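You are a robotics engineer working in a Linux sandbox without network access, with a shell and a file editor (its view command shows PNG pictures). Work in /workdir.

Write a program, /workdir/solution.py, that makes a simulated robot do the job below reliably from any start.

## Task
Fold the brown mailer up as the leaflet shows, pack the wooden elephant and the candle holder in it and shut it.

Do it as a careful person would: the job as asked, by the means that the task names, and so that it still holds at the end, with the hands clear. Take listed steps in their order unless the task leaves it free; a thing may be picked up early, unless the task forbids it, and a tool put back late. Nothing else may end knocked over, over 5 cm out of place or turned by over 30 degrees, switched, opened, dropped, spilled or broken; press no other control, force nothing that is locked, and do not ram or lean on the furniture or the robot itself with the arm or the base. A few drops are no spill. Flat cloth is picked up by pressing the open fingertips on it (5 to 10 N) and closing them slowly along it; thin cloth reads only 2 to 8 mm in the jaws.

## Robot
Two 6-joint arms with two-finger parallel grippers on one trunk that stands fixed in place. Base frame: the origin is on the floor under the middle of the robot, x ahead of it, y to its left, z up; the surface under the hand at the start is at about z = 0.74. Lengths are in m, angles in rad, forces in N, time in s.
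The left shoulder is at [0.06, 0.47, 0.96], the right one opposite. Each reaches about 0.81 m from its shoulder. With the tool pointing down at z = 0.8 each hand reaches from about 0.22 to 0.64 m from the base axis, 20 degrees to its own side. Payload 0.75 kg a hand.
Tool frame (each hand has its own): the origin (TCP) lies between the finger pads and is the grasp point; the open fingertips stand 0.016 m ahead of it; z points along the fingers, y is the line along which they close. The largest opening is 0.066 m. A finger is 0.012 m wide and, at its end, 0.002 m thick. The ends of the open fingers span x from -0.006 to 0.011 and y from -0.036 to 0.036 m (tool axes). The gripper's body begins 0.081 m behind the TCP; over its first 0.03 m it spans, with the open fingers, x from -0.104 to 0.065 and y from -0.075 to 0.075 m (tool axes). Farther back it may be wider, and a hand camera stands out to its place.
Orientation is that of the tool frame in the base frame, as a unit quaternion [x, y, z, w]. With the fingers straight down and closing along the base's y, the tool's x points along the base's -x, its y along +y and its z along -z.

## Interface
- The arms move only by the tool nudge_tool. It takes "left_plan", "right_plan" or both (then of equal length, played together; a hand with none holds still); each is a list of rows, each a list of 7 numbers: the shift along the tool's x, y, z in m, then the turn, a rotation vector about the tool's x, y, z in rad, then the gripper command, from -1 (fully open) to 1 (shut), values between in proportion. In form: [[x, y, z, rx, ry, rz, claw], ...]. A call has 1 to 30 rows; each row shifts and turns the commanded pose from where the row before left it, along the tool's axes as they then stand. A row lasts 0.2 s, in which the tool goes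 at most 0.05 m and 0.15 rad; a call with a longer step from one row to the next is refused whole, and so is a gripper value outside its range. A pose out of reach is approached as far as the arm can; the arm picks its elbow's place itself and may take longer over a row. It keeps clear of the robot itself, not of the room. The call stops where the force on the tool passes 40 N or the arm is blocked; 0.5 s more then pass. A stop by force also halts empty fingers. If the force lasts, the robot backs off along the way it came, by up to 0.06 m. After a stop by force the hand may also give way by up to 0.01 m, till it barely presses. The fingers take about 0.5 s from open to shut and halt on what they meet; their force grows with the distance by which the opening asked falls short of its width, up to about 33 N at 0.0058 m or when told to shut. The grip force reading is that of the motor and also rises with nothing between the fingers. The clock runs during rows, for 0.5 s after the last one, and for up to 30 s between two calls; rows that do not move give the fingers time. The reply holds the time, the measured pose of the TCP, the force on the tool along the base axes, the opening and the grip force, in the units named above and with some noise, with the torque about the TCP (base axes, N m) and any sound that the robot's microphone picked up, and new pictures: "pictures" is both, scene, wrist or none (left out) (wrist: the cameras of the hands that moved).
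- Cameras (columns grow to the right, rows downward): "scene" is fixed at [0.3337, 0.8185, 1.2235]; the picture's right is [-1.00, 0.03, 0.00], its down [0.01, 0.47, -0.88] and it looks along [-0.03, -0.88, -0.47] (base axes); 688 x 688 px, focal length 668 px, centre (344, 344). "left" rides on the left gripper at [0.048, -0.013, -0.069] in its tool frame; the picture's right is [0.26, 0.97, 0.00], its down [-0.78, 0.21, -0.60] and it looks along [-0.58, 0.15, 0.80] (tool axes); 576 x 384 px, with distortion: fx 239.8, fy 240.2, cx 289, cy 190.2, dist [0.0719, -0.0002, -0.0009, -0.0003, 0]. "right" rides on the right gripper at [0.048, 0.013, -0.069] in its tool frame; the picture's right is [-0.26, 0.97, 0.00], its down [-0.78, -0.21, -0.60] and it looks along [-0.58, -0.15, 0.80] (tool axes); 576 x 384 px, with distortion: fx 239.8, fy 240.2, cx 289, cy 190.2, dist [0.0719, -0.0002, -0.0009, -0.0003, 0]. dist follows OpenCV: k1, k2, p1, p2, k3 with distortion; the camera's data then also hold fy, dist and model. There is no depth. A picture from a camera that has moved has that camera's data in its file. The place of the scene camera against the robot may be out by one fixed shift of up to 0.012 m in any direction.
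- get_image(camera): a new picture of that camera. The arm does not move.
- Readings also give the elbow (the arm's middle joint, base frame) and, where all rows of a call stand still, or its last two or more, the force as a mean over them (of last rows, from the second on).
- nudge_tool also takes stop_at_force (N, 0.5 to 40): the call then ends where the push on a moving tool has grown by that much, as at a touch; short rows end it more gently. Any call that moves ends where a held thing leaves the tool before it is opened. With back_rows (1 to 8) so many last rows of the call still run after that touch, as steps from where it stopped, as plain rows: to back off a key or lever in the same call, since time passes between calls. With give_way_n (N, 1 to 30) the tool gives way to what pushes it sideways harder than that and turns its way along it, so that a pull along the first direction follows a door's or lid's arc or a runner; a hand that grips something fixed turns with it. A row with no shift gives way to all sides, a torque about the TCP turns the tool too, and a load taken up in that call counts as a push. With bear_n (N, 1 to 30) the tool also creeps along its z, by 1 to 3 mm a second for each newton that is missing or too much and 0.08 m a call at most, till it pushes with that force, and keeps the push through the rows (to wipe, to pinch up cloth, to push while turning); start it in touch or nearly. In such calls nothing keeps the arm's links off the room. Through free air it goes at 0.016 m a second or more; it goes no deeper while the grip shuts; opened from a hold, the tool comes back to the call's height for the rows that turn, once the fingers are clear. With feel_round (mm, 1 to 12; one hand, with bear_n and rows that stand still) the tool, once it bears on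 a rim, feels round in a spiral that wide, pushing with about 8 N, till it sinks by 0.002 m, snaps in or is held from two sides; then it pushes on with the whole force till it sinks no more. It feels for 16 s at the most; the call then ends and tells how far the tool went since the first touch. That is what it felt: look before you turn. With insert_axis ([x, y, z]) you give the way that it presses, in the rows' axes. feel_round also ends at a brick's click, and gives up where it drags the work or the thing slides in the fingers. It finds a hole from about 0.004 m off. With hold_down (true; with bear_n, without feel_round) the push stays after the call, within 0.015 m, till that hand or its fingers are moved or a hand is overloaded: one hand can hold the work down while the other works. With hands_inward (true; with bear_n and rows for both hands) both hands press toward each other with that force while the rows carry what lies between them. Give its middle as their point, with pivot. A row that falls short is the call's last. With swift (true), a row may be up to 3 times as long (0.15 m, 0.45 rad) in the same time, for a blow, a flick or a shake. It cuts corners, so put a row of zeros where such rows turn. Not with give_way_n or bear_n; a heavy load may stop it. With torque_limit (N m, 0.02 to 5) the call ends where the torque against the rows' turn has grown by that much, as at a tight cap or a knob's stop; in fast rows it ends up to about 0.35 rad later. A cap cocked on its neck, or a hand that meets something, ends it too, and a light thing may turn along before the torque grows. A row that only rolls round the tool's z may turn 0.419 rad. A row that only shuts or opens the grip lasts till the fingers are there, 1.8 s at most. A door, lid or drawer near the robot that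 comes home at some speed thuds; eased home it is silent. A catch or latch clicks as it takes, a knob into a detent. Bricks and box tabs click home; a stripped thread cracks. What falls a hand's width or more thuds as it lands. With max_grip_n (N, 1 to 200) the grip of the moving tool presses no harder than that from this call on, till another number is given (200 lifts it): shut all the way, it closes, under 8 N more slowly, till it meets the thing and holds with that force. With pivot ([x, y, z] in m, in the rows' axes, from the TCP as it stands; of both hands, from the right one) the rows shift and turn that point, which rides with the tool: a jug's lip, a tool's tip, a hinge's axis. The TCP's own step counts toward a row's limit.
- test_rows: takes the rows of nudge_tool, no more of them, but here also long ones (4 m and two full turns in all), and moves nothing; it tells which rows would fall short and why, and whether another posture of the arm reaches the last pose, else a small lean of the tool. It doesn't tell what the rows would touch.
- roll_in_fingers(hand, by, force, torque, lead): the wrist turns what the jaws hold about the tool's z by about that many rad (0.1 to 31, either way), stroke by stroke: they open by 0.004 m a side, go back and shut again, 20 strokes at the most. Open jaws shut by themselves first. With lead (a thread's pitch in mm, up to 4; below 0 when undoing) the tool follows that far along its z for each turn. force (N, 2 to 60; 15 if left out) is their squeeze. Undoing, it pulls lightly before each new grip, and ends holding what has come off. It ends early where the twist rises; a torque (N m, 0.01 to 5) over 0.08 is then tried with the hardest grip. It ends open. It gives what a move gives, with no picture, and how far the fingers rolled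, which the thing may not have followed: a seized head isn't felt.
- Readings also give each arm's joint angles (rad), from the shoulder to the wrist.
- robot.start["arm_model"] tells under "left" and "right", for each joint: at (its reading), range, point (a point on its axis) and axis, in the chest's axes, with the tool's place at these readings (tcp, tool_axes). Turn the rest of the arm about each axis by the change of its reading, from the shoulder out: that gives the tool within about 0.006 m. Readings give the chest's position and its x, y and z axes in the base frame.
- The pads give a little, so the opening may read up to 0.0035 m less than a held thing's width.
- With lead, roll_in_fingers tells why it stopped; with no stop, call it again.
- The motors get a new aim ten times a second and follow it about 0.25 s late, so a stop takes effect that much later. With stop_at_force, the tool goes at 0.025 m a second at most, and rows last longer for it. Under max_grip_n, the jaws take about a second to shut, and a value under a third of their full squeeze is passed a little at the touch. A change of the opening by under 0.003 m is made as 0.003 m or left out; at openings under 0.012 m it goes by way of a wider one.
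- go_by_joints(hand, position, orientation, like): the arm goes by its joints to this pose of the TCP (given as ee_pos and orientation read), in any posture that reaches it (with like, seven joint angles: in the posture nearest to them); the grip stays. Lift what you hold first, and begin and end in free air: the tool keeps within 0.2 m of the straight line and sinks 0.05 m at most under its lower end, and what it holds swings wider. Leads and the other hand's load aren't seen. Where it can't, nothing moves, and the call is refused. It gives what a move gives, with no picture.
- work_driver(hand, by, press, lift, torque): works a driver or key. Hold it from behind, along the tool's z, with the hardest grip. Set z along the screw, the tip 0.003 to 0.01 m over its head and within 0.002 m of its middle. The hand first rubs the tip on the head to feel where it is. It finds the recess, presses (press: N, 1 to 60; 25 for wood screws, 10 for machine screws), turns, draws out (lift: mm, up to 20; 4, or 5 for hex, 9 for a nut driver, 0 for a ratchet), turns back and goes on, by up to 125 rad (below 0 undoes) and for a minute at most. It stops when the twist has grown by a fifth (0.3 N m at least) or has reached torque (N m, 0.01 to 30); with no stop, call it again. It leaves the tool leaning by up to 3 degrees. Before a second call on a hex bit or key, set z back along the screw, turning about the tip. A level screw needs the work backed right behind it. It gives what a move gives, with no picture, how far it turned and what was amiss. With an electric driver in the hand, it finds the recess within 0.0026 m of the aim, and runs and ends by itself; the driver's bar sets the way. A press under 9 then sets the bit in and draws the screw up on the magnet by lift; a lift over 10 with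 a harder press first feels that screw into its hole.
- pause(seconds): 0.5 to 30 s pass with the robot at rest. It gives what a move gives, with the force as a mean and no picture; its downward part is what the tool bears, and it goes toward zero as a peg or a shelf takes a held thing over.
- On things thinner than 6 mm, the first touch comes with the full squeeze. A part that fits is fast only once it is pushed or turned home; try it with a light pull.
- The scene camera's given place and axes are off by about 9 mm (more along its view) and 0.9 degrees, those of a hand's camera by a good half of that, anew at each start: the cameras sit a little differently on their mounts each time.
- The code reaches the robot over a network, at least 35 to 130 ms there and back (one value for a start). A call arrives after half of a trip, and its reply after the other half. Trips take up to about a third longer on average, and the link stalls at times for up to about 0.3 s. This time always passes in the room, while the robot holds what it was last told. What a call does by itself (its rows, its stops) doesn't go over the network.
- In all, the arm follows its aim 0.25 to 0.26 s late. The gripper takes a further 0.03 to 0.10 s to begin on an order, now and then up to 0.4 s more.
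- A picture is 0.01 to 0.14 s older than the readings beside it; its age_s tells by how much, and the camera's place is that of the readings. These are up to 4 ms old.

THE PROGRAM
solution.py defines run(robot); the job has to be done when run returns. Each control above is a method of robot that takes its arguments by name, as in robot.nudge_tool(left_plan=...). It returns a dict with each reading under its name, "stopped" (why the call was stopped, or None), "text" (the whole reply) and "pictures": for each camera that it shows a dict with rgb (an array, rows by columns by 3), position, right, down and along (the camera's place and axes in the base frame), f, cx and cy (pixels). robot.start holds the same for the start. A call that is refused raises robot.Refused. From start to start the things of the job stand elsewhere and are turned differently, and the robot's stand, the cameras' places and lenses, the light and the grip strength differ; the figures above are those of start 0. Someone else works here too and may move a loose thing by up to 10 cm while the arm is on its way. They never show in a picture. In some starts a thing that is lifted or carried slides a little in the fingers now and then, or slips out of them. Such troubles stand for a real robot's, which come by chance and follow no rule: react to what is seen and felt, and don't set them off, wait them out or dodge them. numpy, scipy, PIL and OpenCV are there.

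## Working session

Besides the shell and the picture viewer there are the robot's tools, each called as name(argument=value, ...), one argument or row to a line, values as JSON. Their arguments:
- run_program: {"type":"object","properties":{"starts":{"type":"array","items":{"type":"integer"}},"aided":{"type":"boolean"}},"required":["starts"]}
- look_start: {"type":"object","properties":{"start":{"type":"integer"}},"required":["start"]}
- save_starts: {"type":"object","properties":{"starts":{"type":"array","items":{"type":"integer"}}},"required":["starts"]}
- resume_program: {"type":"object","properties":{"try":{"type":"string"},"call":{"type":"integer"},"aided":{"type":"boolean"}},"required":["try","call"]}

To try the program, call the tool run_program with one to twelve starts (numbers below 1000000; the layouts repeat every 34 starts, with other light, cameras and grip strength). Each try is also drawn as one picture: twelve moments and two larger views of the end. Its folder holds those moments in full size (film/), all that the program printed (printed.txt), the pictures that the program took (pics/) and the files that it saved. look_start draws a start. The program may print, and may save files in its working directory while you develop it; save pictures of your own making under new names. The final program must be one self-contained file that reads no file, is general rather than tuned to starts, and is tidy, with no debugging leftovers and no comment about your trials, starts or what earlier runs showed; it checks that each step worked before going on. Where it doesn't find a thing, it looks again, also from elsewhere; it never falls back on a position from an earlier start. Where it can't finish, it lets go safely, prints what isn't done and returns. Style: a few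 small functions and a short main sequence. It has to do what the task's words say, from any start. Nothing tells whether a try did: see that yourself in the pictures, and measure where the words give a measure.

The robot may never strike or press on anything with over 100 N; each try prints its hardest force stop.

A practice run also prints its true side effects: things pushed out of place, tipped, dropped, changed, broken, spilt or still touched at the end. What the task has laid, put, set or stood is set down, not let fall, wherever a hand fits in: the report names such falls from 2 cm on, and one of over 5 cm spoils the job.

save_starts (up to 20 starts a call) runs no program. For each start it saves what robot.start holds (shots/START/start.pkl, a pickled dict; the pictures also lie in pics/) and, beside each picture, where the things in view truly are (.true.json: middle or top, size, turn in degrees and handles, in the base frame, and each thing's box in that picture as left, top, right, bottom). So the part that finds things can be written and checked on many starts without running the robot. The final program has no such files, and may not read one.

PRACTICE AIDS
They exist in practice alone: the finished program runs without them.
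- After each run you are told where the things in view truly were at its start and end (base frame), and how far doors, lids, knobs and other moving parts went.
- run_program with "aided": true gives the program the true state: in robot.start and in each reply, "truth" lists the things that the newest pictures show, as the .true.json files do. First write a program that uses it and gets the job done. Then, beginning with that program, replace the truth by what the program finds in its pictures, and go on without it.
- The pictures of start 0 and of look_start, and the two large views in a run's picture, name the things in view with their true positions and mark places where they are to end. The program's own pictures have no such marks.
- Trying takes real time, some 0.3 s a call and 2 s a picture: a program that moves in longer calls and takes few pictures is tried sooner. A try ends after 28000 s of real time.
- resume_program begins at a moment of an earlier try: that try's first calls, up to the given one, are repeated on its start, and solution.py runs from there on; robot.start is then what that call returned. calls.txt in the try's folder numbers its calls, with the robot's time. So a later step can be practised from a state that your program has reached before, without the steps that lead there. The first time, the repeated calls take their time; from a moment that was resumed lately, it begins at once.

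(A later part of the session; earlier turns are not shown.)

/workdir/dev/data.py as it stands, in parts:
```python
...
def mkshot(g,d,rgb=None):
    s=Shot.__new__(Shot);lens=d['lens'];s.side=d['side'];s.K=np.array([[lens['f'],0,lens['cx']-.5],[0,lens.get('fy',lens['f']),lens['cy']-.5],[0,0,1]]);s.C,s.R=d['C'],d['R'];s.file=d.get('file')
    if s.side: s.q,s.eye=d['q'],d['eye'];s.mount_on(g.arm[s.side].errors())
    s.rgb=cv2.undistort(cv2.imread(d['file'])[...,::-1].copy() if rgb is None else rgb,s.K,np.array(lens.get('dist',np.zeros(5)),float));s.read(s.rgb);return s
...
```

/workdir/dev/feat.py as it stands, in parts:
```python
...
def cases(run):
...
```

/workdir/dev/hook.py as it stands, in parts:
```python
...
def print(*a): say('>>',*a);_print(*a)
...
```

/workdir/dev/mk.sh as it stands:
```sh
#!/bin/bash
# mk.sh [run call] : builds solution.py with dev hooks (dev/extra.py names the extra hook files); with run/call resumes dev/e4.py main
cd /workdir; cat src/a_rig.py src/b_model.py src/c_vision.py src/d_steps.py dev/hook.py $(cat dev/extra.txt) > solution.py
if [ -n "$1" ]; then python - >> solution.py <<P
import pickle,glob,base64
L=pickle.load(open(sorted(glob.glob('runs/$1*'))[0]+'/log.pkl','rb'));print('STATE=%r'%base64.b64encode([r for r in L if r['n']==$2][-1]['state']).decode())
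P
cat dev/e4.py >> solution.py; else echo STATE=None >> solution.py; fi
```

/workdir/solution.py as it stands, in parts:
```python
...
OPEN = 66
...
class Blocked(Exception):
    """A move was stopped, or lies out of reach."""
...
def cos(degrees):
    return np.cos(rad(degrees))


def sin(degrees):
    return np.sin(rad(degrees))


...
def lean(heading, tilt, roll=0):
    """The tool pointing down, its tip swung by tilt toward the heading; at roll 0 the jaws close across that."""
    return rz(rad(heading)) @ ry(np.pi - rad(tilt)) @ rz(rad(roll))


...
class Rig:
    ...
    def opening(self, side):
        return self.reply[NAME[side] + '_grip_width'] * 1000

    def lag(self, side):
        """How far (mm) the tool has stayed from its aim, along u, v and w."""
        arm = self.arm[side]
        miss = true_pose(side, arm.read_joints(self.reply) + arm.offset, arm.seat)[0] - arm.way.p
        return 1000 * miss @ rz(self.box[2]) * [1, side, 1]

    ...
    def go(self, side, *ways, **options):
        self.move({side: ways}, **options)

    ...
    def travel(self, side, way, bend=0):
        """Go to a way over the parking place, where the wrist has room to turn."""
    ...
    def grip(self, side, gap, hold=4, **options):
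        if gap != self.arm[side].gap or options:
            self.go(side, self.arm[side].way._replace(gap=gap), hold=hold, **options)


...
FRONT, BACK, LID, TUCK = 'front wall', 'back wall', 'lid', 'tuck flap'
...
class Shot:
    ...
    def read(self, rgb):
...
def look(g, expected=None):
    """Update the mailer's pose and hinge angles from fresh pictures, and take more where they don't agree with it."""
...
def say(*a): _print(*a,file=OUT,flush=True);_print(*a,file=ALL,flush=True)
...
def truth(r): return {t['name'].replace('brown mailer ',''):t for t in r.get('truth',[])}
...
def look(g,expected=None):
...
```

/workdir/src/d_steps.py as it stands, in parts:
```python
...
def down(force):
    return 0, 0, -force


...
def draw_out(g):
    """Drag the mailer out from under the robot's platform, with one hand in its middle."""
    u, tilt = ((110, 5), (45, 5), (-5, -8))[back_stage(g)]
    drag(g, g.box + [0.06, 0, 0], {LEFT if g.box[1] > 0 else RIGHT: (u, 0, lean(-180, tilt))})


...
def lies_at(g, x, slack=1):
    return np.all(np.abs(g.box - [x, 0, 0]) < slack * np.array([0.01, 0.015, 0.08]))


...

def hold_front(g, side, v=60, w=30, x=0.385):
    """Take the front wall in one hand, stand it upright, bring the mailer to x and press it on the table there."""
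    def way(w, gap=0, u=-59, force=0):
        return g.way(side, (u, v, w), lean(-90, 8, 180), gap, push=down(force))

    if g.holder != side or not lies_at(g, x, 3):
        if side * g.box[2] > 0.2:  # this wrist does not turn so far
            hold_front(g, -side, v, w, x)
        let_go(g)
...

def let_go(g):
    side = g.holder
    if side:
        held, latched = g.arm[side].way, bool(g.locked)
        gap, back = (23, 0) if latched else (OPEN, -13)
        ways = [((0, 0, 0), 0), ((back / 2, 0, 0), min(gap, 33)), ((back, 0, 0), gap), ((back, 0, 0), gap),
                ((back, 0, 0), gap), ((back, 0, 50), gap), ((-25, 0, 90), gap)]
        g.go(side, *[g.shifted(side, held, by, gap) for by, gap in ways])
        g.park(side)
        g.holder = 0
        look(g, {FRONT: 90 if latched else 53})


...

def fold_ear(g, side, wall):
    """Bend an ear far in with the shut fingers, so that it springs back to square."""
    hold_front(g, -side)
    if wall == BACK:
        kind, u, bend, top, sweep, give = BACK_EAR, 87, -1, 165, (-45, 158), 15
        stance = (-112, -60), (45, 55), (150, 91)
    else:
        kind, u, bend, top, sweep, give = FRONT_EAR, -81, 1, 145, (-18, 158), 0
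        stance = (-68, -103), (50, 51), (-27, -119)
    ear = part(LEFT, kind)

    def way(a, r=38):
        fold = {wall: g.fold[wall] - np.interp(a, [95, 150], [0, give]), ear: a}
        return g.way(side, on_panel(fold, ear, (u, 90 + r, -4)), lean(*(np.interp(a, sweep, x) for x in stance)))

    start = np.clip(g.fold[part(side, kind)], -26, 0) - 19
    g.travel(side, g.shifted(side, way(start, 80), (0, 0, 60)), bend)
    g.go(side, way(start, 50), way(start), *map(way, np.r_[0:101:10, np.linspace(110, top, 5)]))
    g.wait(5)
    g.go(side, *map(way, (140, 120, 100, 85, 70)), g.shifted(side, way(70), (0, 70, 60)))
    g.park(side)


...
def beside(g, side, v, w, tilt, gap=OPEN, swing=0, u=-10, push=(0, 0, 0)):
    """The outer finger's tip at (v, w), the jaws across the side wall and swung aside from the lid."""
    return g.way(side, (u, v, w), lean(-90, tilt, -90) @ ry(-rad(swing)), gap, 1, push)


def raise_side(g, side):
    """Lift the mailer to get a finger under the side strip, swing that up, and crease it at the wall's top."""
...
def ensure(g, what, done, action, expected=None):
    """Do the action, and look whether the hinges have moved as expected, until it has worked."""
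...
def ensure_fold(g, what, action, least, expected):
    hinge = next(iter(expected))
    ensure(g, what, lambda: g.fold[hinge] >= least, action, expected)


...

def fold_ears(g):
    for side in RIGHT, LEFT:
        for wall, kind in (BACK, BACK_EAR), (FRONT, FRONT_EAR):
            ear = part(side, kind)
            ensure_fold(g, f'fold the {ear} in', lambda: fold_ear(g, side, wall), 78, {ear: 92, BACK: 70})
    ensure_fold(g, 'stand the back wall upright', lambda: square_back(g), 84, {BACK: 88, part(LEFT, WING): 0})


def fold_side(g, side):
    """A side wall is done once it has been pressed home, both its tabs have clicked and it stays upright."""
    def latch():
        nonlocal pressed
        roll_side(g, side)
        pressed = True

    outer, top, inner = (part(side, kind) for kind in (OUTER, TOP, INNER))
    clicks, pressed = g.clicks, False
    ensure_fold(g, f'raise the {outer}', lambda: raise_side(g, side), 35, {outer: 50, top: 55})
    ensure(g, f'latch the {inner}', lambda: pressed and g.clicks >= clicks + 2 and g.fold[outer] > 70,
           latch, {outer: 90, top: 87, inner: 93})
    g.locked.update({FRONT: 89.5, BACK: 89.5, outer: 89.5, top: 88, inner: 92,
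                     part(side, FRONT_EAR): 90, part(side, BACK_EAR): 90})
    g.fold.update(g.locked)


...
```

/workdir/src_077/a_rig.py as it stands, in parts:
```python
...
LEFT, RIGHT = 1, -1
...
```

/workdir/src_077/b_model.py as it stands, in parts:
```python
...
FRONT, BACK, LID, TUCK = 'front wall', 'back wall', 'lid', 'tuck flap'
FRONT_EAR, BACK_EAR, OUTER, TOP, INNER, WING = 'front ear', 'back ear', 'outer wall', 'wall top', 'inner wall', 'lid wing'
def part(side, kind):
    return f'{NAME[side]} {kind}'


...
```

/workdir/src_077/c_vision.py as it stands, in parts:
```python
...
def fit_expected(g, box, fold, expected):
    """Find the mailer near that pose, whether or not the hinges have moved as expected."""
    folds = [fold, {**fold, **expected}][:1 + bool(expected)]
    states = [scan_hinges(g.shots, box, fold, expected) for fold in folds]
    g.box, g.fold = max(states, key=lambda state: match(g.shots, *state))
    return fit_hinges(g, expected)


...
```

```bash
cd /workdir; cat dev/holds.py; python dev/holds.py 079 2>&1 | cut -c1-330; cat dev/ears.py; python dev/ears.py 079 | cut -c1-250
```

```text
# holds.py runs : grip force, and for each hold: opening, true front angle after closing and after pressing
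import sys,glob,pickle,numpy as np
for d in sorted(x for a in sys.argv[1:] for x in glob.glob(f'/workdir/runs/{a}*')):
    L=pickle.load(open(d+'/log.pkl','rb'));o=[];gf=max(r['reply']['right_gripper_force'] for r in L if r['tag'].startswith('bear_down'))
    for i,r in enumerate(L[:-1]):
        if r['tag'].startswith('hold_front') and L[i+1]['tag'].startswith('look'):
            def st(r):
                R=r['reply'];T={t['name'].replace('brown mailer ',''):t for t in R.get('truth',[])};h=min(('left','right'),key=lambda h:R[h+'_grip_width'])
                return h[0]+'%.1f'%(R[h+'_grip_width']*1000),round(T.get('front wall',{}).get('now',0)),T.get('brown mailer',{}).get('tilt',0)
            a,b=st(L[i-2]),st(r);o.append(f'{a[0]}/{a[1]}>{b[0][1:]}/{b[1]}'+(f't{b[2]:.0f}' if b[2] else ''))
    print(d[-11:],'grip %.0f'%gf,*o[:5])
079_start19 grip 26 l3.9/82>3.9/82 l2.0/85>2.0/88 r3.9/81>3.9/82 r2.0/84>2.0/89 l2.0/89>2.0/90
079_start21 grip 23 l3.8/81>4.2/82 l3.5/77>3.5/83 r3.8/81>4.2/82 r1.8/81>1.8/89 l1.8/89>1.8/90
079_start24 grip 26 l2.0/87>1.8/89 r2.0/87>2.0/89 l1.8/89>1.8/89 l1.8/90>1.8/90 r1.8/90>1.8/90
079_start27 grip 26 l2.0/88>1.6/89 r3.6/82>3.6/83 r2.0/84>2.0/89 l1.6/89>1.6/89 l1.6/90>1.6/90
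079_start28 grip 26 l2.0/88>1.8/89 r2.0/88>2.0/89 l1.8/89>1.8/89 l1.8/90>1.8/90 r1.8/90>1.8/90
079_start29 grip 26 l4.0/81>4.3/82 l1.8/84>1.8/89 r1.8/87>1.8/89 l1.8/89>1.8/89 l1.8/90>1.8/90
079_start30 grip 26 l3.9/82>4.2/82 l2.0/82>2.0/89 r2.0/88>2.0/89 l1.8/89>1.8/89 l1.8/90>1.8/90
079_start31 grip 16 l5.2/79>5.5/80 l2.0/80>2.3/86t2 r4.3/81>4.6/82 r3.8/76>4.1/83 r2.3/78>2.3/84t4
079_start32 grip 16 l5.1/79>5.1/81 l2.0/84>2.0/88 r4.8/80>4.8/81 r3.4/76>3.4/81t2 r3.1/76>3.1/82t1
079_start33 grip 24 l4.0/81>4.0/82 l1.8/85>1.8/89 r4.0/81>4.0/82 r1.8/84>1.8/89 l1.8/89>1.8/90
# ears.py runs : true angles of the four ears and front/back wall at each look, from ear folding to the latch
import sys,glob,pickle,numpy as np
for d in sorted(x for a in sys.argv[1:] for x in glob.glob(f'/workdir/runs/{a}*')):
    D=[r for r in pickle.load(open(d+'/data.pkl','rb')) if r['kind']=='look'];o=[]
    for k in('right back ear','right front ear','left back ear','left front ear'):
        first=[i for i,r in enumerate(D) if r['watched'].get(k,0)>80];side=k.split()[0]
        last=[i for i,r in enumerate(D) if f'{side} outer wall' in r['watched']]
        if first and last: o.append(k[0]+k.split()[1][0]+' '+' '.join('%.0f'%r['T'][k]['now'] if k in r['T'] else '-' for r in D[first[-1]:last[0]]))
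    print(d[-11:],' | '.join(o), 'tilt',max(r['T'].get('brown mailer',{}).get('tilt',0) for r in D))
079_start19 rb 99 98 98 98 98 98 98 98 98 98 98 98 98 | rf 84 84 84 84 84 84 84 84 84 84 84 | lb 98 98 98 98 | lf 84 84 tilt 0
079_start21 rb 101 101 101 101 101 101 101 100 100 100 100 100 100 100 | rf 86 85 85 85 84 84 84 84 84 84 84 | lb 98 98 98 98 | lf 87 87 tilt 0
079_start24 rb 101 101 101 101 101 101 101 101 101 101 101 | rf 86 86 86 86 86 86 86 86 86 86 | lb 99 99 99 | lf 87 87 tilt 0
079_start27 rb 101 101 101 101 101 101 101 101 101 101 101 101 | rf 87 87 87 87 87 87 87 87 86 86 86 | lb 100 100 100 100 | lf 87 87 tilt 0
079_start28 rb 101 101 101 101 101 101 101 101 101 101 101 | rf 87 87 86 86 86 86 86 86 86 86 | lb 98 98 98 | lf 88 88 tilt 0
079_start29 rb 100 100 100 100 100 100 100 100 100 100 100 100 | rf 88 88 86 86 86 86 86 86 86 86 | lb 98 98 98 | lf 85 85 tilt 0
079_start30 rb 98 98 98 98 97 97 97 97 97 97 97 97 | rf 87 87 87 87 87 87 87 87 87 87 | lb 98 98 98 | lf 86 86 tilt 0
079_start31 rb 97 96 96 96 96 96 96 96 96 96 96 96 96 96 | rf 86 85 85 85 85 82 75 70 70 70 70 70 | lb 90 90 90 90 90 | lf 84 84 84 tilt 4
079_start32 rb 100 99 99 99 99 99 99 99 99 99 99 99 99 99 | rf 86 86 86 86 85 85 84 84 84 84 84 84 | lb 96 96 96 96 96 | lf 87 87 87 tilt 1
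079_start33 rb 101 100 100 100 100 100 100 100 100 100 100 100 100 | rf 88 88 86 86 86 86 86 86 86 86 86 | lb 98 98 98 98 | lf 85 85 tilt 0
```

```bash
cd /workdir; python - <<'E'
import re
s=open('src/d_steps.py').read()
a=s.index('def hold_front');b=s.index('def let_go')
new='''def take_front(g, side, v, w, x):
    """Take the front wall in one hand, stand it upright, bring the mailer to x and press it on the table there."""
    def way(w, gap=0, u=-59, force=0):
        return g.way(side, (u, v, w), lean(-90, 8, 180), gap, push=down(force))

    let_go(g)
    slope, reach = np.clip(g.fold[FRONT], 35, 90), w - 6
    gap, u, back = (26, -59, 25) if slope > 80 else (OPEN, -59 - (61 + reach) / 2 * cos(slope), 0)
    ensure(g, 'draw the mailer out', lambda: way(w, gap, u).p[0] - gap / 2000 > 0.205, lambda: draw_out(g))
    g.travel(side, way(110, gap, u - back))
    if slope > 80:
        g.go(side, way(70, gap, u), way(w, gap, u))
        g.go(side, way(w, 0, -60), step=5, hold=5)
    else:  # a leaning wall comes square in the jaws if they lift it a little and then shut softly
        g.go(side, way(70, gap, u), way(reach * sin(slope), gap, u))
        g.go(side, way(reach * sin(slope), (61 - reach) * cos(slope) + 7, u), hold=3)
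        g.go(side, way(w, 14, -72), step=3, hold=2)
        g.go(side, way(w + 4, 14, -72), step=3)
        g.grip(side, 0, hold=7, max_grip_n=9)
        g.grip(side, 0, hold=3, max_grip_n=200)
    g.holder, g.fold[FRONT] = side, 90
    if not 1 < g.opening(side) < 8:
        raise Blocked('the front wall is not in the fingers')
    g.box = np.array([x, 0, 0])
    g.go(side, way(w + 4 * (slope < 80)), way(w), way(w - 4), way(w - 8), step=10, turn=0.05, hold=2)
    met = w - 8 + g.lag(side)[2]  # the wall may have crept between the fingers
    g.go(side, way(met + 2, force=6), way(met, force=9))
    look(g, {FRONT: 88})


def hold_front(g, side, v=60, w=30, x=0.385):
    """See to it that this hand holds the front wall square in its jaws, with the mailer at x."""
    for _ in range(3):
        if g.holder == side and lies_at(g, x, 3) and g.opening(side) < 3.3:
            return
        if side * g.box[2] > 0.2:  # this wrist does not turn so far
            take_front(g, -side, v, w, x)
        take_front(g, side, v, w, x)


'''
open('src/d_steps.py','w').write(s[:a]+new+s[b:])
E
cat > dev/e4.py <<'E'
def main(g):
    for i in range(5):
      for side in 1,-1:
        take_front(g,side,60,30,.385)
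        r=[r for r in LOG if r['tag'].startswith('take_front')][-1]['reply'];T=truth(r)
        say('HOLD',side,'w%.1f'%g.opening(side),'F',T.get('front wall',{}).get('now'),'t',T.get('brown mailer',{}).get('tilt'),'met %.1f'%((g.arm[side].way.p+g.arm[side].way.R@[.002,0,.016])[2]*1000-740))
E
dev/mk.sh 079_start31 355; python -c "import ast;ast.parse(open('solution.py').read())"; grep -n "look" runs/079_start19/out.txt | head -14 | cut -c1-120; grep -n "look" runs/079_start31/out.txt | head -14| cut -c1-120
```

```text
2:#93 look q94 272 -22 -35  
3:#125 look q93 272 -22 -35  
4:#154 look q96 254 4 -5  
5:#178 look q99 255 -1 0  
6:#202 look q99 255 0 0   lw=23
7:#228 look q98 255 -2 0   B=47
8:#252 look q97 314 -2 0  
10:#276 look q98 313 -1 1   B=87 lbe=-17 rbe=-17
11:#300 look q96 372 1 1  
12:#324 look q96 372 1 1   lfe=21
13:#355 look q97 375 0 -2   F=50 lfe=28
14:#368 look q97 393 0 0   F=83
15:#384 look q97 394 2 1   B=71 rbe=99
16:#396 look q96 387 -1 0   F=90
2:#93 look q99 306 43 17  
3:#125 look q98 306 43 17  
4:#154 look q98 262 2 5  
5:#178 look q99 256 0 1  
6:#202 look q98 257 1 1   lw=18
7:#228 look q99 257 0 0   B=47
8:#252 look q97 315 1 0  
10:#276 look q97 316 1 0   B=88 lbe=-22 rbe=-22
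11:#300 look q97 371 0 0  
12:#324 look q97 370 0 0   lfe=22
13:#355 look q97 371 1 -1   F=54 lfe=26
14:#368 look q96 392 3 0   F=81
15:#384 look q98 391 7 2   B=75 rbe=97
16:#396 look q95 384 3 0  tilt 2 F=89
```

resume_program(
  try="079_start31",
  call=355,
  aided=true,
)

```text
start 31: the program ran to its end; ended at 988 s after 279 calls; force stops 0; side effects: gift box front is still touched; picture: runs/083_start31/film.png
truly, at the start (base frame, m): brown mailer middle [0.309, 0.039, 0.741], turned -74.0 degrees; wooden elephant middle [0.398, 0.346, 0.748], turned -159.0 degrees; brown mailer inside top [0.313, 0.04, 0.743], turned -74.0 degrees; candle holder middle [0.346, -0.274, 0.75], turned -100.0 degrees; brown mailer left back ear middle [0.362, 0.175, 0.741], turned to 0.0 degrees (shut 90.0, open 0.0); brown mailer left lid wing middle [0.452, 0.188, 0.741], turned to 0.0 degrees (shut 90.0, open 0.0); brown mailer right wall top middle [0.352, -0.113, 0.741], turned to 0.0 degrees (shut 90.0, open 0.0); brown mailer right inner wall middle [0.361, -0.145, 0.741], turned to 0.0 degrees (shut 90.0, open 0.0); brown mailer right outer wall middle [0.343, -0.081, 0.741], turned to -0.0 degrees (shut 90.0, open 0.0); brown mailer left outer wall middle [0.275, 0.158, 0.741], turned to -0.0 degrees (shut 90.0, open 0.0); brown mailer back wall middle [0.395, 0.063, 0.741], turned to -0.0 degrees (shut 90.0, open 0.0); brown mailer left wall top middle [0.266, 0.191, 0.741], turned to 0.0 degrees (shut 90.0, open 0.0); brown mailer right front ear middle [0.256, -0.097, 0.741], turned to -0.0 degrees (shut 90.0, open 0.0); brown mailer lid middle [0.48, 0.087, 0.741], turned to -0.0 degrees (shut 90.0, open 0.0); brown mailer left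 inner wall middle [0.257, 0.223, 0.741], turned to 0.0 degrees (shut 90.0, open 0.0); brown mailer right back ear middle [0.425, -0.049, 0.741], turned to 0.0 degrees (shut 90.0, open 0.0)
truly, at the end (base frame, m): brown mailer middle [0.389, -0.004, 0.741], turned -91.0 degrees; wooden elephant middle [0.321, 0.442, 0.748], turned -157.0 degrees; brown mailer inside top [0.393, -0.004, 0.743], turned -91.0 degrees; candle holder middle [0.306, -0.455, 0.75], turned -100.0 degrees; brown mailer right front ear middle [0.328, -0.119, 0.771], turned to 0.5 degrees (shut 90.0, open 0.0); brown mailer front wall middle [0.329, -0.003, 0.772], turned to 88.1 degrees (shut 90.0, open 0.0); brown mailer right outer wall middle [0.387, -0.128, 0.742], turned to 0.2 degrees (shut 90.0, open 0.0); brown mailer right wall top middle [0.387, -0.162, 0.742], turned to -0.1 degrees (shut 90.0, open 0.0); brown mailer right back ear middle [0.46, -0.12, 0.769], turned to -16.2 degrees (shut 90.0, open 0.0); brown mailer back wall middle [0.455, -0.005, 0.771], turned to 77.9 degrees (shut 90.0, open 0.0); brown mailer right inner wall middle [0.386, -0.195, 0.742], turned to 0.0 degrees (shut 90.0, open 0.0); brown mailer right lid wing middle [0.472, -0.11, 0.858], turned to 0.1 degrees (shut 90.0, open 0.0); brown mailer lid middle [0.473, -0.005, 0.857], turned to 0.2 degrees (shut 90.0, open 0.0); brown mailer left front ear middle [0.343, 0.11, 0.771], turned to 26.1 degrees (shut 90.0, open 0.0); brown mailer left outer wall middle [0.391, 0.12, 0.742], turned to 0.1 degrees (shut 90.0, open 0.0); brown mailer left back ear middle [0.464, 0.11, 0.768], turned to -16.8 degrees (shut 90.0, open 0.0)
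truly, parts that move: brown mailer left back ear turns from 90 (shut) to 0 (open) degrees: 0 at the start, -20.6 to 0 on the way, -16.8 at the end; brown mailer left lid wing turns from 90 (shut) to 0 (open) degrees: 0 at the start, 0 to 19.1 on the way, 19 at the end; brown mailer right wall top turns from 90 (shut) to 0 (open) degrees: 0 at the start, -0.1 to 0 on the way, -0.1 at the end; brown mailer right inner wall turns from 90 (shut) to 0 (open) degrees: 0 at the start, 0 to 0 on the way, 0 at the end; brown mailer right outer wall turns from 90 (shut) to 0 (open) degrees: -0 at the start, -0 to 0.2 on the way, 0.2 at the end; brown mailer left outer wall turns from 90 (shut) to 0 (open) degrees: -0 at the start, -0 to 0.3 on the way, 0.1 at the end; brown mailer back wall turns from 90 (shut) to 0 (open) degrees: -0 at the start, -0 to 84.6 on the way, 77.9 at the end; brown mailer left wall top turns from 90 (shut) to 0 (open) degrees: 0 at the start, -0.1 to 0 on the way, -0.1 at the end
```

```bash
cd /workdir; cut -c1-200 runs/083*/out.txt
```

```text
#372 look q96 386 2 0   F=89
HOLD 1 w2.0 F 88.4 t 0 met 28.2
#384 look q97 394 0 -2   F=54
#401 look q96 388 1 0   F=88
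HOLD -1 w2.3 F 87.9 t 0 met 32.2
#413 look q97 396 2 2   F=54
#430 look q97 392 1 1   F=84
HOLD 1 w3.5 F 83.0 t 0 met 29.2
#442 look q98 397 0 0   F=54
#459 look q95 388 1 0   F=88
HOLD -1 w2.0 F 87.9 t 0 met 26.8
#471 look q97 398 2 3   F=54
#488 look q97 388 0 0   F=90
HOLD 1 w2.0 F 88.5 t 0 met 29.8
#500 look q97 397 -1 -2   F=54
#505 take_front:872 |r e[-1  0  0] F[-2 -3  0] w13 stopped in row 7 (right hand): the held thing left the tool; the commanded pose is now the measured one || F=66
#518 look q97 388 -1 0   F=89
HOLD -1 w2.0 F 88.3 t 0 met 26.5
#530 look q95 394 -1 1   F=54
#547 look q96 392 0 1   F=83
HOLD 1 w3.5 F 82.9 t 0 met 28.1
#559 look q96 397 0 -1   F=54
#576 look q94 388 1 0   F=88
HOLD -1 w2.3 F 87.8 t 0 met 27.1
#588 look q96 395 2 2   F=54
#605 look q96 388 -1 0   F=89
HOLD 1 w2.0 F 88.3 t 0 met 29.5
#617 look q97 397 -2 -2   F=54
#634 look q95 388 1 0   F=89
HOLD -1 w2.0 F 88.2 t 0 met 25.2
real time 694 sim [987.7]
```

```bash
cd /workdir; cat dev/relook.py; cat dev/one.py | head -40; ls dev
```

```text
# relook.py run:n ... : replays look() offline on the saved pictures of that look (as many as it asks for and were taken)
exec(open('/workdir/dev/feat.py').read().replace("if __name__=='__main__':\n  ims","if 0:\n  ims"))
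class Out(Exception): pass
def replay(g,e,tb,tf,before,show=True):
    pool=[mkshot(g,d) for d in e['shots']];Q=[]
    def sf(g,side,*views):
        if len(pool)<len(views): raise Out
        return [pool.pop(0) for _ in views]
    fe=fit_edges
    def f(*a): Q.append(fe(*a));return Q[-1]
    globals().update(shoot_from=sf,fit_edges=f)
    g.locked={k:0 for sd in NAME if before[part(sd,INNER)]>80 for k in(FRONT,BACK,*[part(sd,x) for x in(OUTER,TOP,INNER,FRONT_EAR,BACK_EAR)])}
    g.box,g.fold,g.holder=e['prior'][0],dict(e['prior'][1]),e['holder'];t=time.time();end=''
    try: look(g,e['watched'])
    except (Out,Unfinished) as x: end=type(x).__name__
    globals().update(fit_edges=fe)
    bad=[f"{SHORT[k]}{'*'*(k in e['watched'])}={g.fold[k]:.0f}/{tf[k]:.0f}" for k in HINGES if abs(g.fold[k]-tf[k])>(5 if k in e['watched'] else 8) and k in e['T'] and k not in g.locked]
    if show or bad or end or len(Q)>1: print(e['n'],np.round(Q,2),end,((g.box-tb)*[1000,1000,57.3]).round(1),*bad,'%.0fs'%(time.time()-t))
if __name__=='__main__':
  for a in sys.argv[1:]:
    run,_,n=a.partition(':');print('==',a)
    for c in cases(run):
        if not n or c[1]['n']==int(n): replay(*c,show=bool(n))
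# one.py run n hinge : score curves and overlay at the truth
exec(open('/workdir/dev/evalv.py').read().replace("__name__=='__main__'","0"))
def at(run,n):
    D=load(run);g,q=calibrated(D);last=dict(g.fold)
    for e in D:
        if e['kind']=='look':
            last.update({k:e['T'][k]['now'] if k in e['T'] else e['post'][1][k] if k in e['watched'] else last[k] for k in HINGES})
            if e['n']==n: return g,[mkshot(g,d) for d in e['shots'] if d['side']],mine(g,true_box(e['T'],last)),dict(last),e
if __name__=='__main__':
    ims=[]
    for a in sys.argv[1:]:
        run,n=a.split(':');g,shots,box,fold,e=at(run,int(n))
        ims+=[overlay(s,box,fold,.85,m) for s in shots[:2] for m in (0,1)]
    sheet(ims,4)
at.sh
base.py
bench.py
cal.pkl
calib.py
check.py
core.py
crop.py
data.py
design.py
dry.py
dry2.py
e1.py
e2.py
e3.py
e4.py
e5.py
ears.py
errfit.py
evals.py
evalv.py
extra.txt
feat.py
forces.py
geo.py
holds.py
holdtr.py
hook.py
kp.py
lags.py
last.sh
lib0.py
masks.py
mk.sh
model.py
mont.py
o.sh
one.py
opt.py
os.sh
reach.py
relook.py
resid.py
resid2.py
resid3.py
resid4.py
resid5.py
steps.py
stops.py
sum.sh
templ.py
things.py
tr.py
truthlook.py
vis0.py
vislog.py
```

```bash
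cd /workdir; sed -n '/^def cases/,/^def /p' dev/feat.py | head -30; cat > dev/earfit.py <<'E'
# earfit.py runs : the free side's front ear refitted from each look with a holder, against the truth
exec(open('/workdir/dev/feat.py').read().replace("if __name__=='__main__':\n  ims","if 0:\n  ims"))
for run in sys.argv[1:]:
    o=[]
    for g,e,tb,tf,before in cases(run):
        if not e['holder']: continue
        side=-e['holder'];ear=part(side,FRONT_EAR)
        if tf[ear]<60 or tf[part(side,OUTER)]>15 or tf[part(side,BACK_EAR)]<60: continue
        g.shots=[mkshot(g,d) for d in e['shots']];g.box,g.fold=e['post'][0],dict(e['post'][1]);g.locked={}
        fit_expected(g,g.box,g.fold,{ear:85});o.append(f"{ear[0]}{e['post'][1][ear]:.0f}>{g.fold[ear]:.0f}/{tf[ear]:.0f}")
    print(run,*o,flush=True)
E
timeout 550 python dev/earfit.py 079_start31 079_start32 079_start19 079_start21 079_start24 079_start27 079_start28 079_start29 079_start30 079_start33
```

```text
def cases(run):
    c=f'/tmp/{run}.cal'
    D=load(run)
    if not os.path.exists(c): g,q=calibrated(D);pickle.dump(([g.arm[s].errors() for s in NAME],g.warp),open(c,'wb'))
    g=fake();er,g.warp=pickle.load(open(c,'rb'))
    for s,x in zip(NAME,er): g.arm[s].recalibrate(x)
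    last=dict(g.fold)
    for e in D:
        if e['kind']=='look':
            before=dict(last);last.update({k:e['T'][k]['now'] if k in e['T'] else e['post'][1][k] if k in e['watched'] else last[k] for k in HINGES})
            if 'brown mailer' in e['T']: yield g,e,mine(g,true_box(e['T'],last)),dict(last),before
def mask_of(s,box,fold):
079_start31 r85>85/86 l84>84/84 l85>88/84 l85>85/84 r84>69/70 r84>71/72 r84>71/72 r84>72/72 r84>72/73 r84>71/73
079_start32 r87>87/86 l87>87/87 l87>88/87 l87>85/87 r84>84/84
079_start19 r83>84/84 l84>84/84 l84>84/84 r83>83/84
079_start21 r86>86/86 l88>88/87 l88>87/87 r84>84/84
079_start24 r86>86/86 l88>88/87 l87>87/87 r85>86/86
079_start27 r87>87/87 l87>87/87 l87>87/87 r85>84/86
079_start28 r87>87/87 l89>89/88 l88>88/88 r86>87/86
079_start29 r88>88/88 l85>85/85 l85>85/85 r86>85/86
079_start30 r87>87/87 l87>87/86 l87>87/86 r86>87/87
079_start33 r88>88/88 l85>85/85 l85>85/85 r86>86/86
```

```bash
cd /workdir; python - <<'E'
s=open('src/d_steps.py').read()
s=s.replace('''def fold_ears(g):
    for side in RIGHT, LEFT:
        for wall, kind in (BACK, BACK_EAR), (FRONT, FRONT_EAR):
            ear = part(side, kind)
            ensure_fold(g, f'fold the {ear} in', lambda: fold_ear(g, side, wall), 78, {ear: 92, BACK: 70})
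''','''def turn_ear_in(g, side, kind):
    ear = part(side, kind)
    ensure_fold(g, f'fold the {ear} in', lambda: fold_ear(g, side, kind), 78, {ear: 92, BACK: 70})


def fold_ears(g):
    for side in RIGHT, LEFT:
        for kind in BACK_EAR, FRONT_EAR:
            turn_ear_in(g, side, kind)
''')
s=s.replace('''def fold_ear(g, side, wall):
    """Bend an ear far in with the shut fingers, so that it springs back to square."""
    hold_front(g, -side)
    if wall == BACK:
        kind, u, bend, top, sweep, give = BACK_EAR, 87, -1, 165, (-45, 158), 15
''','''def fold_ear(g, side, kind):
    """Bend an ear far in with the shut fingers, so that it springs back to square."""
    hold_front(g, -side)
    if kind == BACK_EAR:
        wall, u, bend, top, sweep, give = BACK, 87, -1, 165, (-45, 158), 15
''')
s=s.replace("kind, u, bend, top, sweep, give = FRONT_EAR, -81, 1, 145, (-18, 158), 0","wall, u, bend, top, sweep, give = FRONT, -81, 1, 148, (-18, 158), 0")
s=s.replace('''    def latch():
        nonlocal pressed
''','''    def lift():
        hold_front(g, -side)
        if g.fold[outer] < 15:  # an ear that has sprung out again would hold the wall down
            fit_expected(g, g.box, g.fold, {part(side, FRONT_EAR): 85})
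            turn_ear_in(g, side, FRONT_EAR)
        raise_side(g, side)

    def latch():
        nonlocal pressed
''')
s=s.replace("lambda: raise_side(g, side), 35,","lift, 35,")
s=s.replace('''    hold_front(g, -side)
    held = g.arm[-side].way
    g.travel(side, beside(g, side, 250, 60, 57))''','''    hold_front(g, -side)
    held = g.arm[-side].way
    g.travel(side, beside(g, side, 250, 60, 57))''')
open('src/d_steps.py','w').write(s)
E
cat dev/dry2.py | head -70; grep -n "fold_ear\|hold_front" dev/reach.py dev/dry2.py dev/dry.py
```

```text
# kinematic dry run over layouts: reach, joint limits, platform, hands
import sys,os,pickle,json,glob,numpy as np
from scipy.spatial import cKDTree
os.chdir('/workdir');exec(''.join(open(f'src/{f}.py').read() for f in('a_rig','b_model','c_vision','d_steps')))
_c=open('dev/check.py').read();fk=lambda h,q,full=False:chain(h,q);SIDE={1:1,-1:-1};unit=lambda v:v/np.linalg.norm(v);exec(_c[:_c.index('def paneldist')])
class Fake:
    Refused=KeyboardInterrupt
    def __init__(s,n): s.start=pickle.load(open(f'shots/{n}/start.pkl','rb'))
def call(g,tool,**kw):
    g.n+=1;r=dict(stopped=None,text='',pictures={})
    for s,a in g.arm.items():
        p,R=tool_pose(s,a.q);r.update({a.name+'_ee_pos':p,a.name+'_orientation':Rotation.from_matrix(R).as_quat(),a.name+'_joint angles':np.insert(a.q,2,0),a.name+'_grip_width':max(a.gap,g.held)/1000})
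    g.reply=r;return ''
Rig.call=call
worst={}
def check(g,s,q,gap,other):
    f=sys._getframe(1);names=[]
    while f: names.append((f.f_code.co_name,f.f_lineno));f=f.f_back
    tag=[n for n in names if n[0] not in('aims','move','go','braced','jump','park','travel','grip','<lambda>')][0]
    W=handpts(s,q,1-gap/33)
    def note(k,d,lim):
        if d<lim and d<worst.get((tag,NAME[s][0]+k),(99,))[0]: worst[tag,NAME[s][0]+k]=(round(d),g.layout)
    [note(f'.limit{j+1}'+'-+'[int(q[j]>JOINT_RANGE[j].mean())],np.degrees(min(q[j]-JOINT_RANGE[j,0],JOINT_RANGE[j,1]-q[j])),12) for j in range(6)];note('.elbow',np.degrees(q[2]-ELBOW_BEND),20)
    for k,P in W.items(): note('.'+k+'/plat',np.hypot(np.maximum(P[:,0]-175,0),np.maximum(P[:,2]-830,0)).min(),12)
    if other is not None: note('.hands',cKDTree(np.vstack(list(W.values()))).query(np.vstack(list(handpts(-s,other.q,1-other.gap/33).values())),distance_upper_bound=30)[0].min(),20)
_aims=Arm.aims;_jump=Rig.jump
def aims(a,way,count):
    r=_aims(a,way,count);check(G,a.side,a.q,way.gap,G.arm[-a.side] if FULL else None);return r
def jump(g,s,q,splits=3):
    q0=g.arm[s].q;_jump(g,s,q)
    for t in(.5,.75,1): check(g,s,q0+(q-q0)*t,g.arm[s].gap,g.arm[-s] if FULL else None)
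Arm.aims=aims;Rig.jump=jump;shoot=lambda g,side=0:None
fit_expected=lambda g,box,fold,w:(g.fold.update(w),1)[1];fit_edges=lambda *a:1;scan_table=lambda *a:G.box;shift_to_fit=lambda *a:G.box
_search,_ensure,_look=search,ensure,look
def ensure(g,what,done,action,w=None):
    def act():
        g.held=46 if 'aside' in what else 2
        if 'draw' in what or 'slide' in what: g.slides+=1
        try: action()
        except Blocked as e:
            import traceback;print('layout',g.layout,what,e,[f'{f.name}:{f.lineno}' for f in traceback.extract_tb(e.__traceback__)][1:4]);g.park(1,-1)
        if 'aside' in what: g.things[what[8:-6]]=(np.array([.31,.45*np.sign(g.things[what[8:-6]][0][1])]),g.things[what[8:-6]][1])
        if 'pack' in what: g.packed.add(what[9:])
        g.clicks+=2;g.held=2
        if g.left==0: raise StopIteration
        if 'slide' not in what and 'draw' not in what:
            g.left-=1;g.steps+=1
            if g.steps==g.when:
                a,r=g.rng.uniform(0,6.28),g.rng.uniform(.04,.1);g.box=g.box+[r*np.cos(a),r*np.sin(a),g.rng.uniform(-.45,.45)];g.layout=(g.layout,what,*(g.box*[1000,1000,57.3]).round().astype(int).tolist());g.left=1
    _ensure(g,what,done,act,w)
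def search(g,t):
    g.held=46;return g.things[t.name]
sight=lambda s,t:G.things[t.name];is_packed=lambda g,t:t.name in g.packed
MODE=sys.argv[1]
for n in map(int,sys.argv[2:]):
    FULL=MODE=='full';L=n%34 if MODE!='shove' else 0;T={t['name']:t for f in glob.glob(f'shots/{L}/pics/*.true.json') for t in json.load(open(f))['things']}
    G=g=Rig(Fake(L));g.n=g.steps=g.slides=0;g.layout=n;g.held=0;g.packed=set();m=T['brown mailer'];g.box=np.array([*m['centre'][:2],rad(m['yaw']+90)]);g.things={t.name:(np.array(T[t.name]['centre'][:2]),T[t.name]['yaw']) for t in THINGS}
    g.rng=np.random.default_rng(n);g.when=2+n%20 if MODE=='shove' else -1;g.left=99
    try:
        if FULL: survey(g)
        else: g.park(1,-1)
        if MODE=='start': clear_table(g);place(g,.255);print(g.slides,end=' ');continue
        for st in clear_table,raise_front_and_back,fold_ears,fold_sides,pack_things,close_lid: st(g)
        print('calls',g.n)
        if FULL:
            g.fold.update({LID:54,TUCK:57});shut(g);g.fold.update({LID:75,TUCK:95});shut(g);sight=lambda *a:None
            with suppress(Unfinished): _search(g,HOLDER)
    except StopIteration: pass
    except Unfinished as e: print('UNFINISHED',g.layout,e)
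for k,v in worst.items(): print(*k[0],k[1],v)
dev/reach.py:54:        for stage in raise_front_and_back,fold_ears,fold_sides,pack_things,close_lid: stage(g)
dev/dry2.py:63:        for st in clear_table,raise_front_and_back,fold_ears,fold_sides,pack_things,close_lid: st(g)
```

```bash
cd /workdir; (timeout 500 python dev/dry2.py full 5 2>&1 | tail -40 | cut -c1-150) & (timeout 550 python dev/reach.py 1 077 079 2>&1 | tail -30 | cut -c1-150) > /tmp/reach.txt; wait; echo; cat /tmp/reach.txt
```

```text
calls 545
crease_back 999 l.limit2+ (10, 5)
crease_back 1001 l.limit5- (11, 5)
crease_back 1002 l.limit5- (11, 5)
prise 947 l.hands (18, 5)
prise 948 r.hands (18, 5)
raise_front 1023 l.limit6+ (3, 5)
raise_front 1025 l.limit6+ (10, 5)
raise_front 1027 l.hands (14, 5)
square_back 1065 l.limit5- (11, 5)
raise_side 1093 l.hands (19, 5)
roll_side 1113 l.hands (13, 5)
roll_side 1115 l.hands (11, 5)
roll_side 1117 l.hands (19, 5)
roll_side 1118 l.hands (19, 5)
roll_side 1119 l.hands (19, 5)
roll_side 1120 l.hands (19, 5)
raise_side 1093 r.hands (19, 5)
roll_side 1113 r.hands (13, 5)
roll_side 1115 r.hands (11, 5)
roll_side 1117 r.hands (19, 5)
roll_side 1118 r.hands (19, 5)
roll_side 1119 r.hands (19, 5)
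roll_side 1120 r.hands (19, 5)

command 27 l.J6+ 1.4 077_start16
command 27 l.J5- 5.1 079_start31
shut 1283 l.reach 22.6 077_start19
shut 1284 l.reach 20.2 077_start19
```

```bash
cd /workdir; cp -r src src_084; dev/mk.sh; python -c "import ast;ast.parse(open('solution.py').read())"
```

```text
(no output)
```

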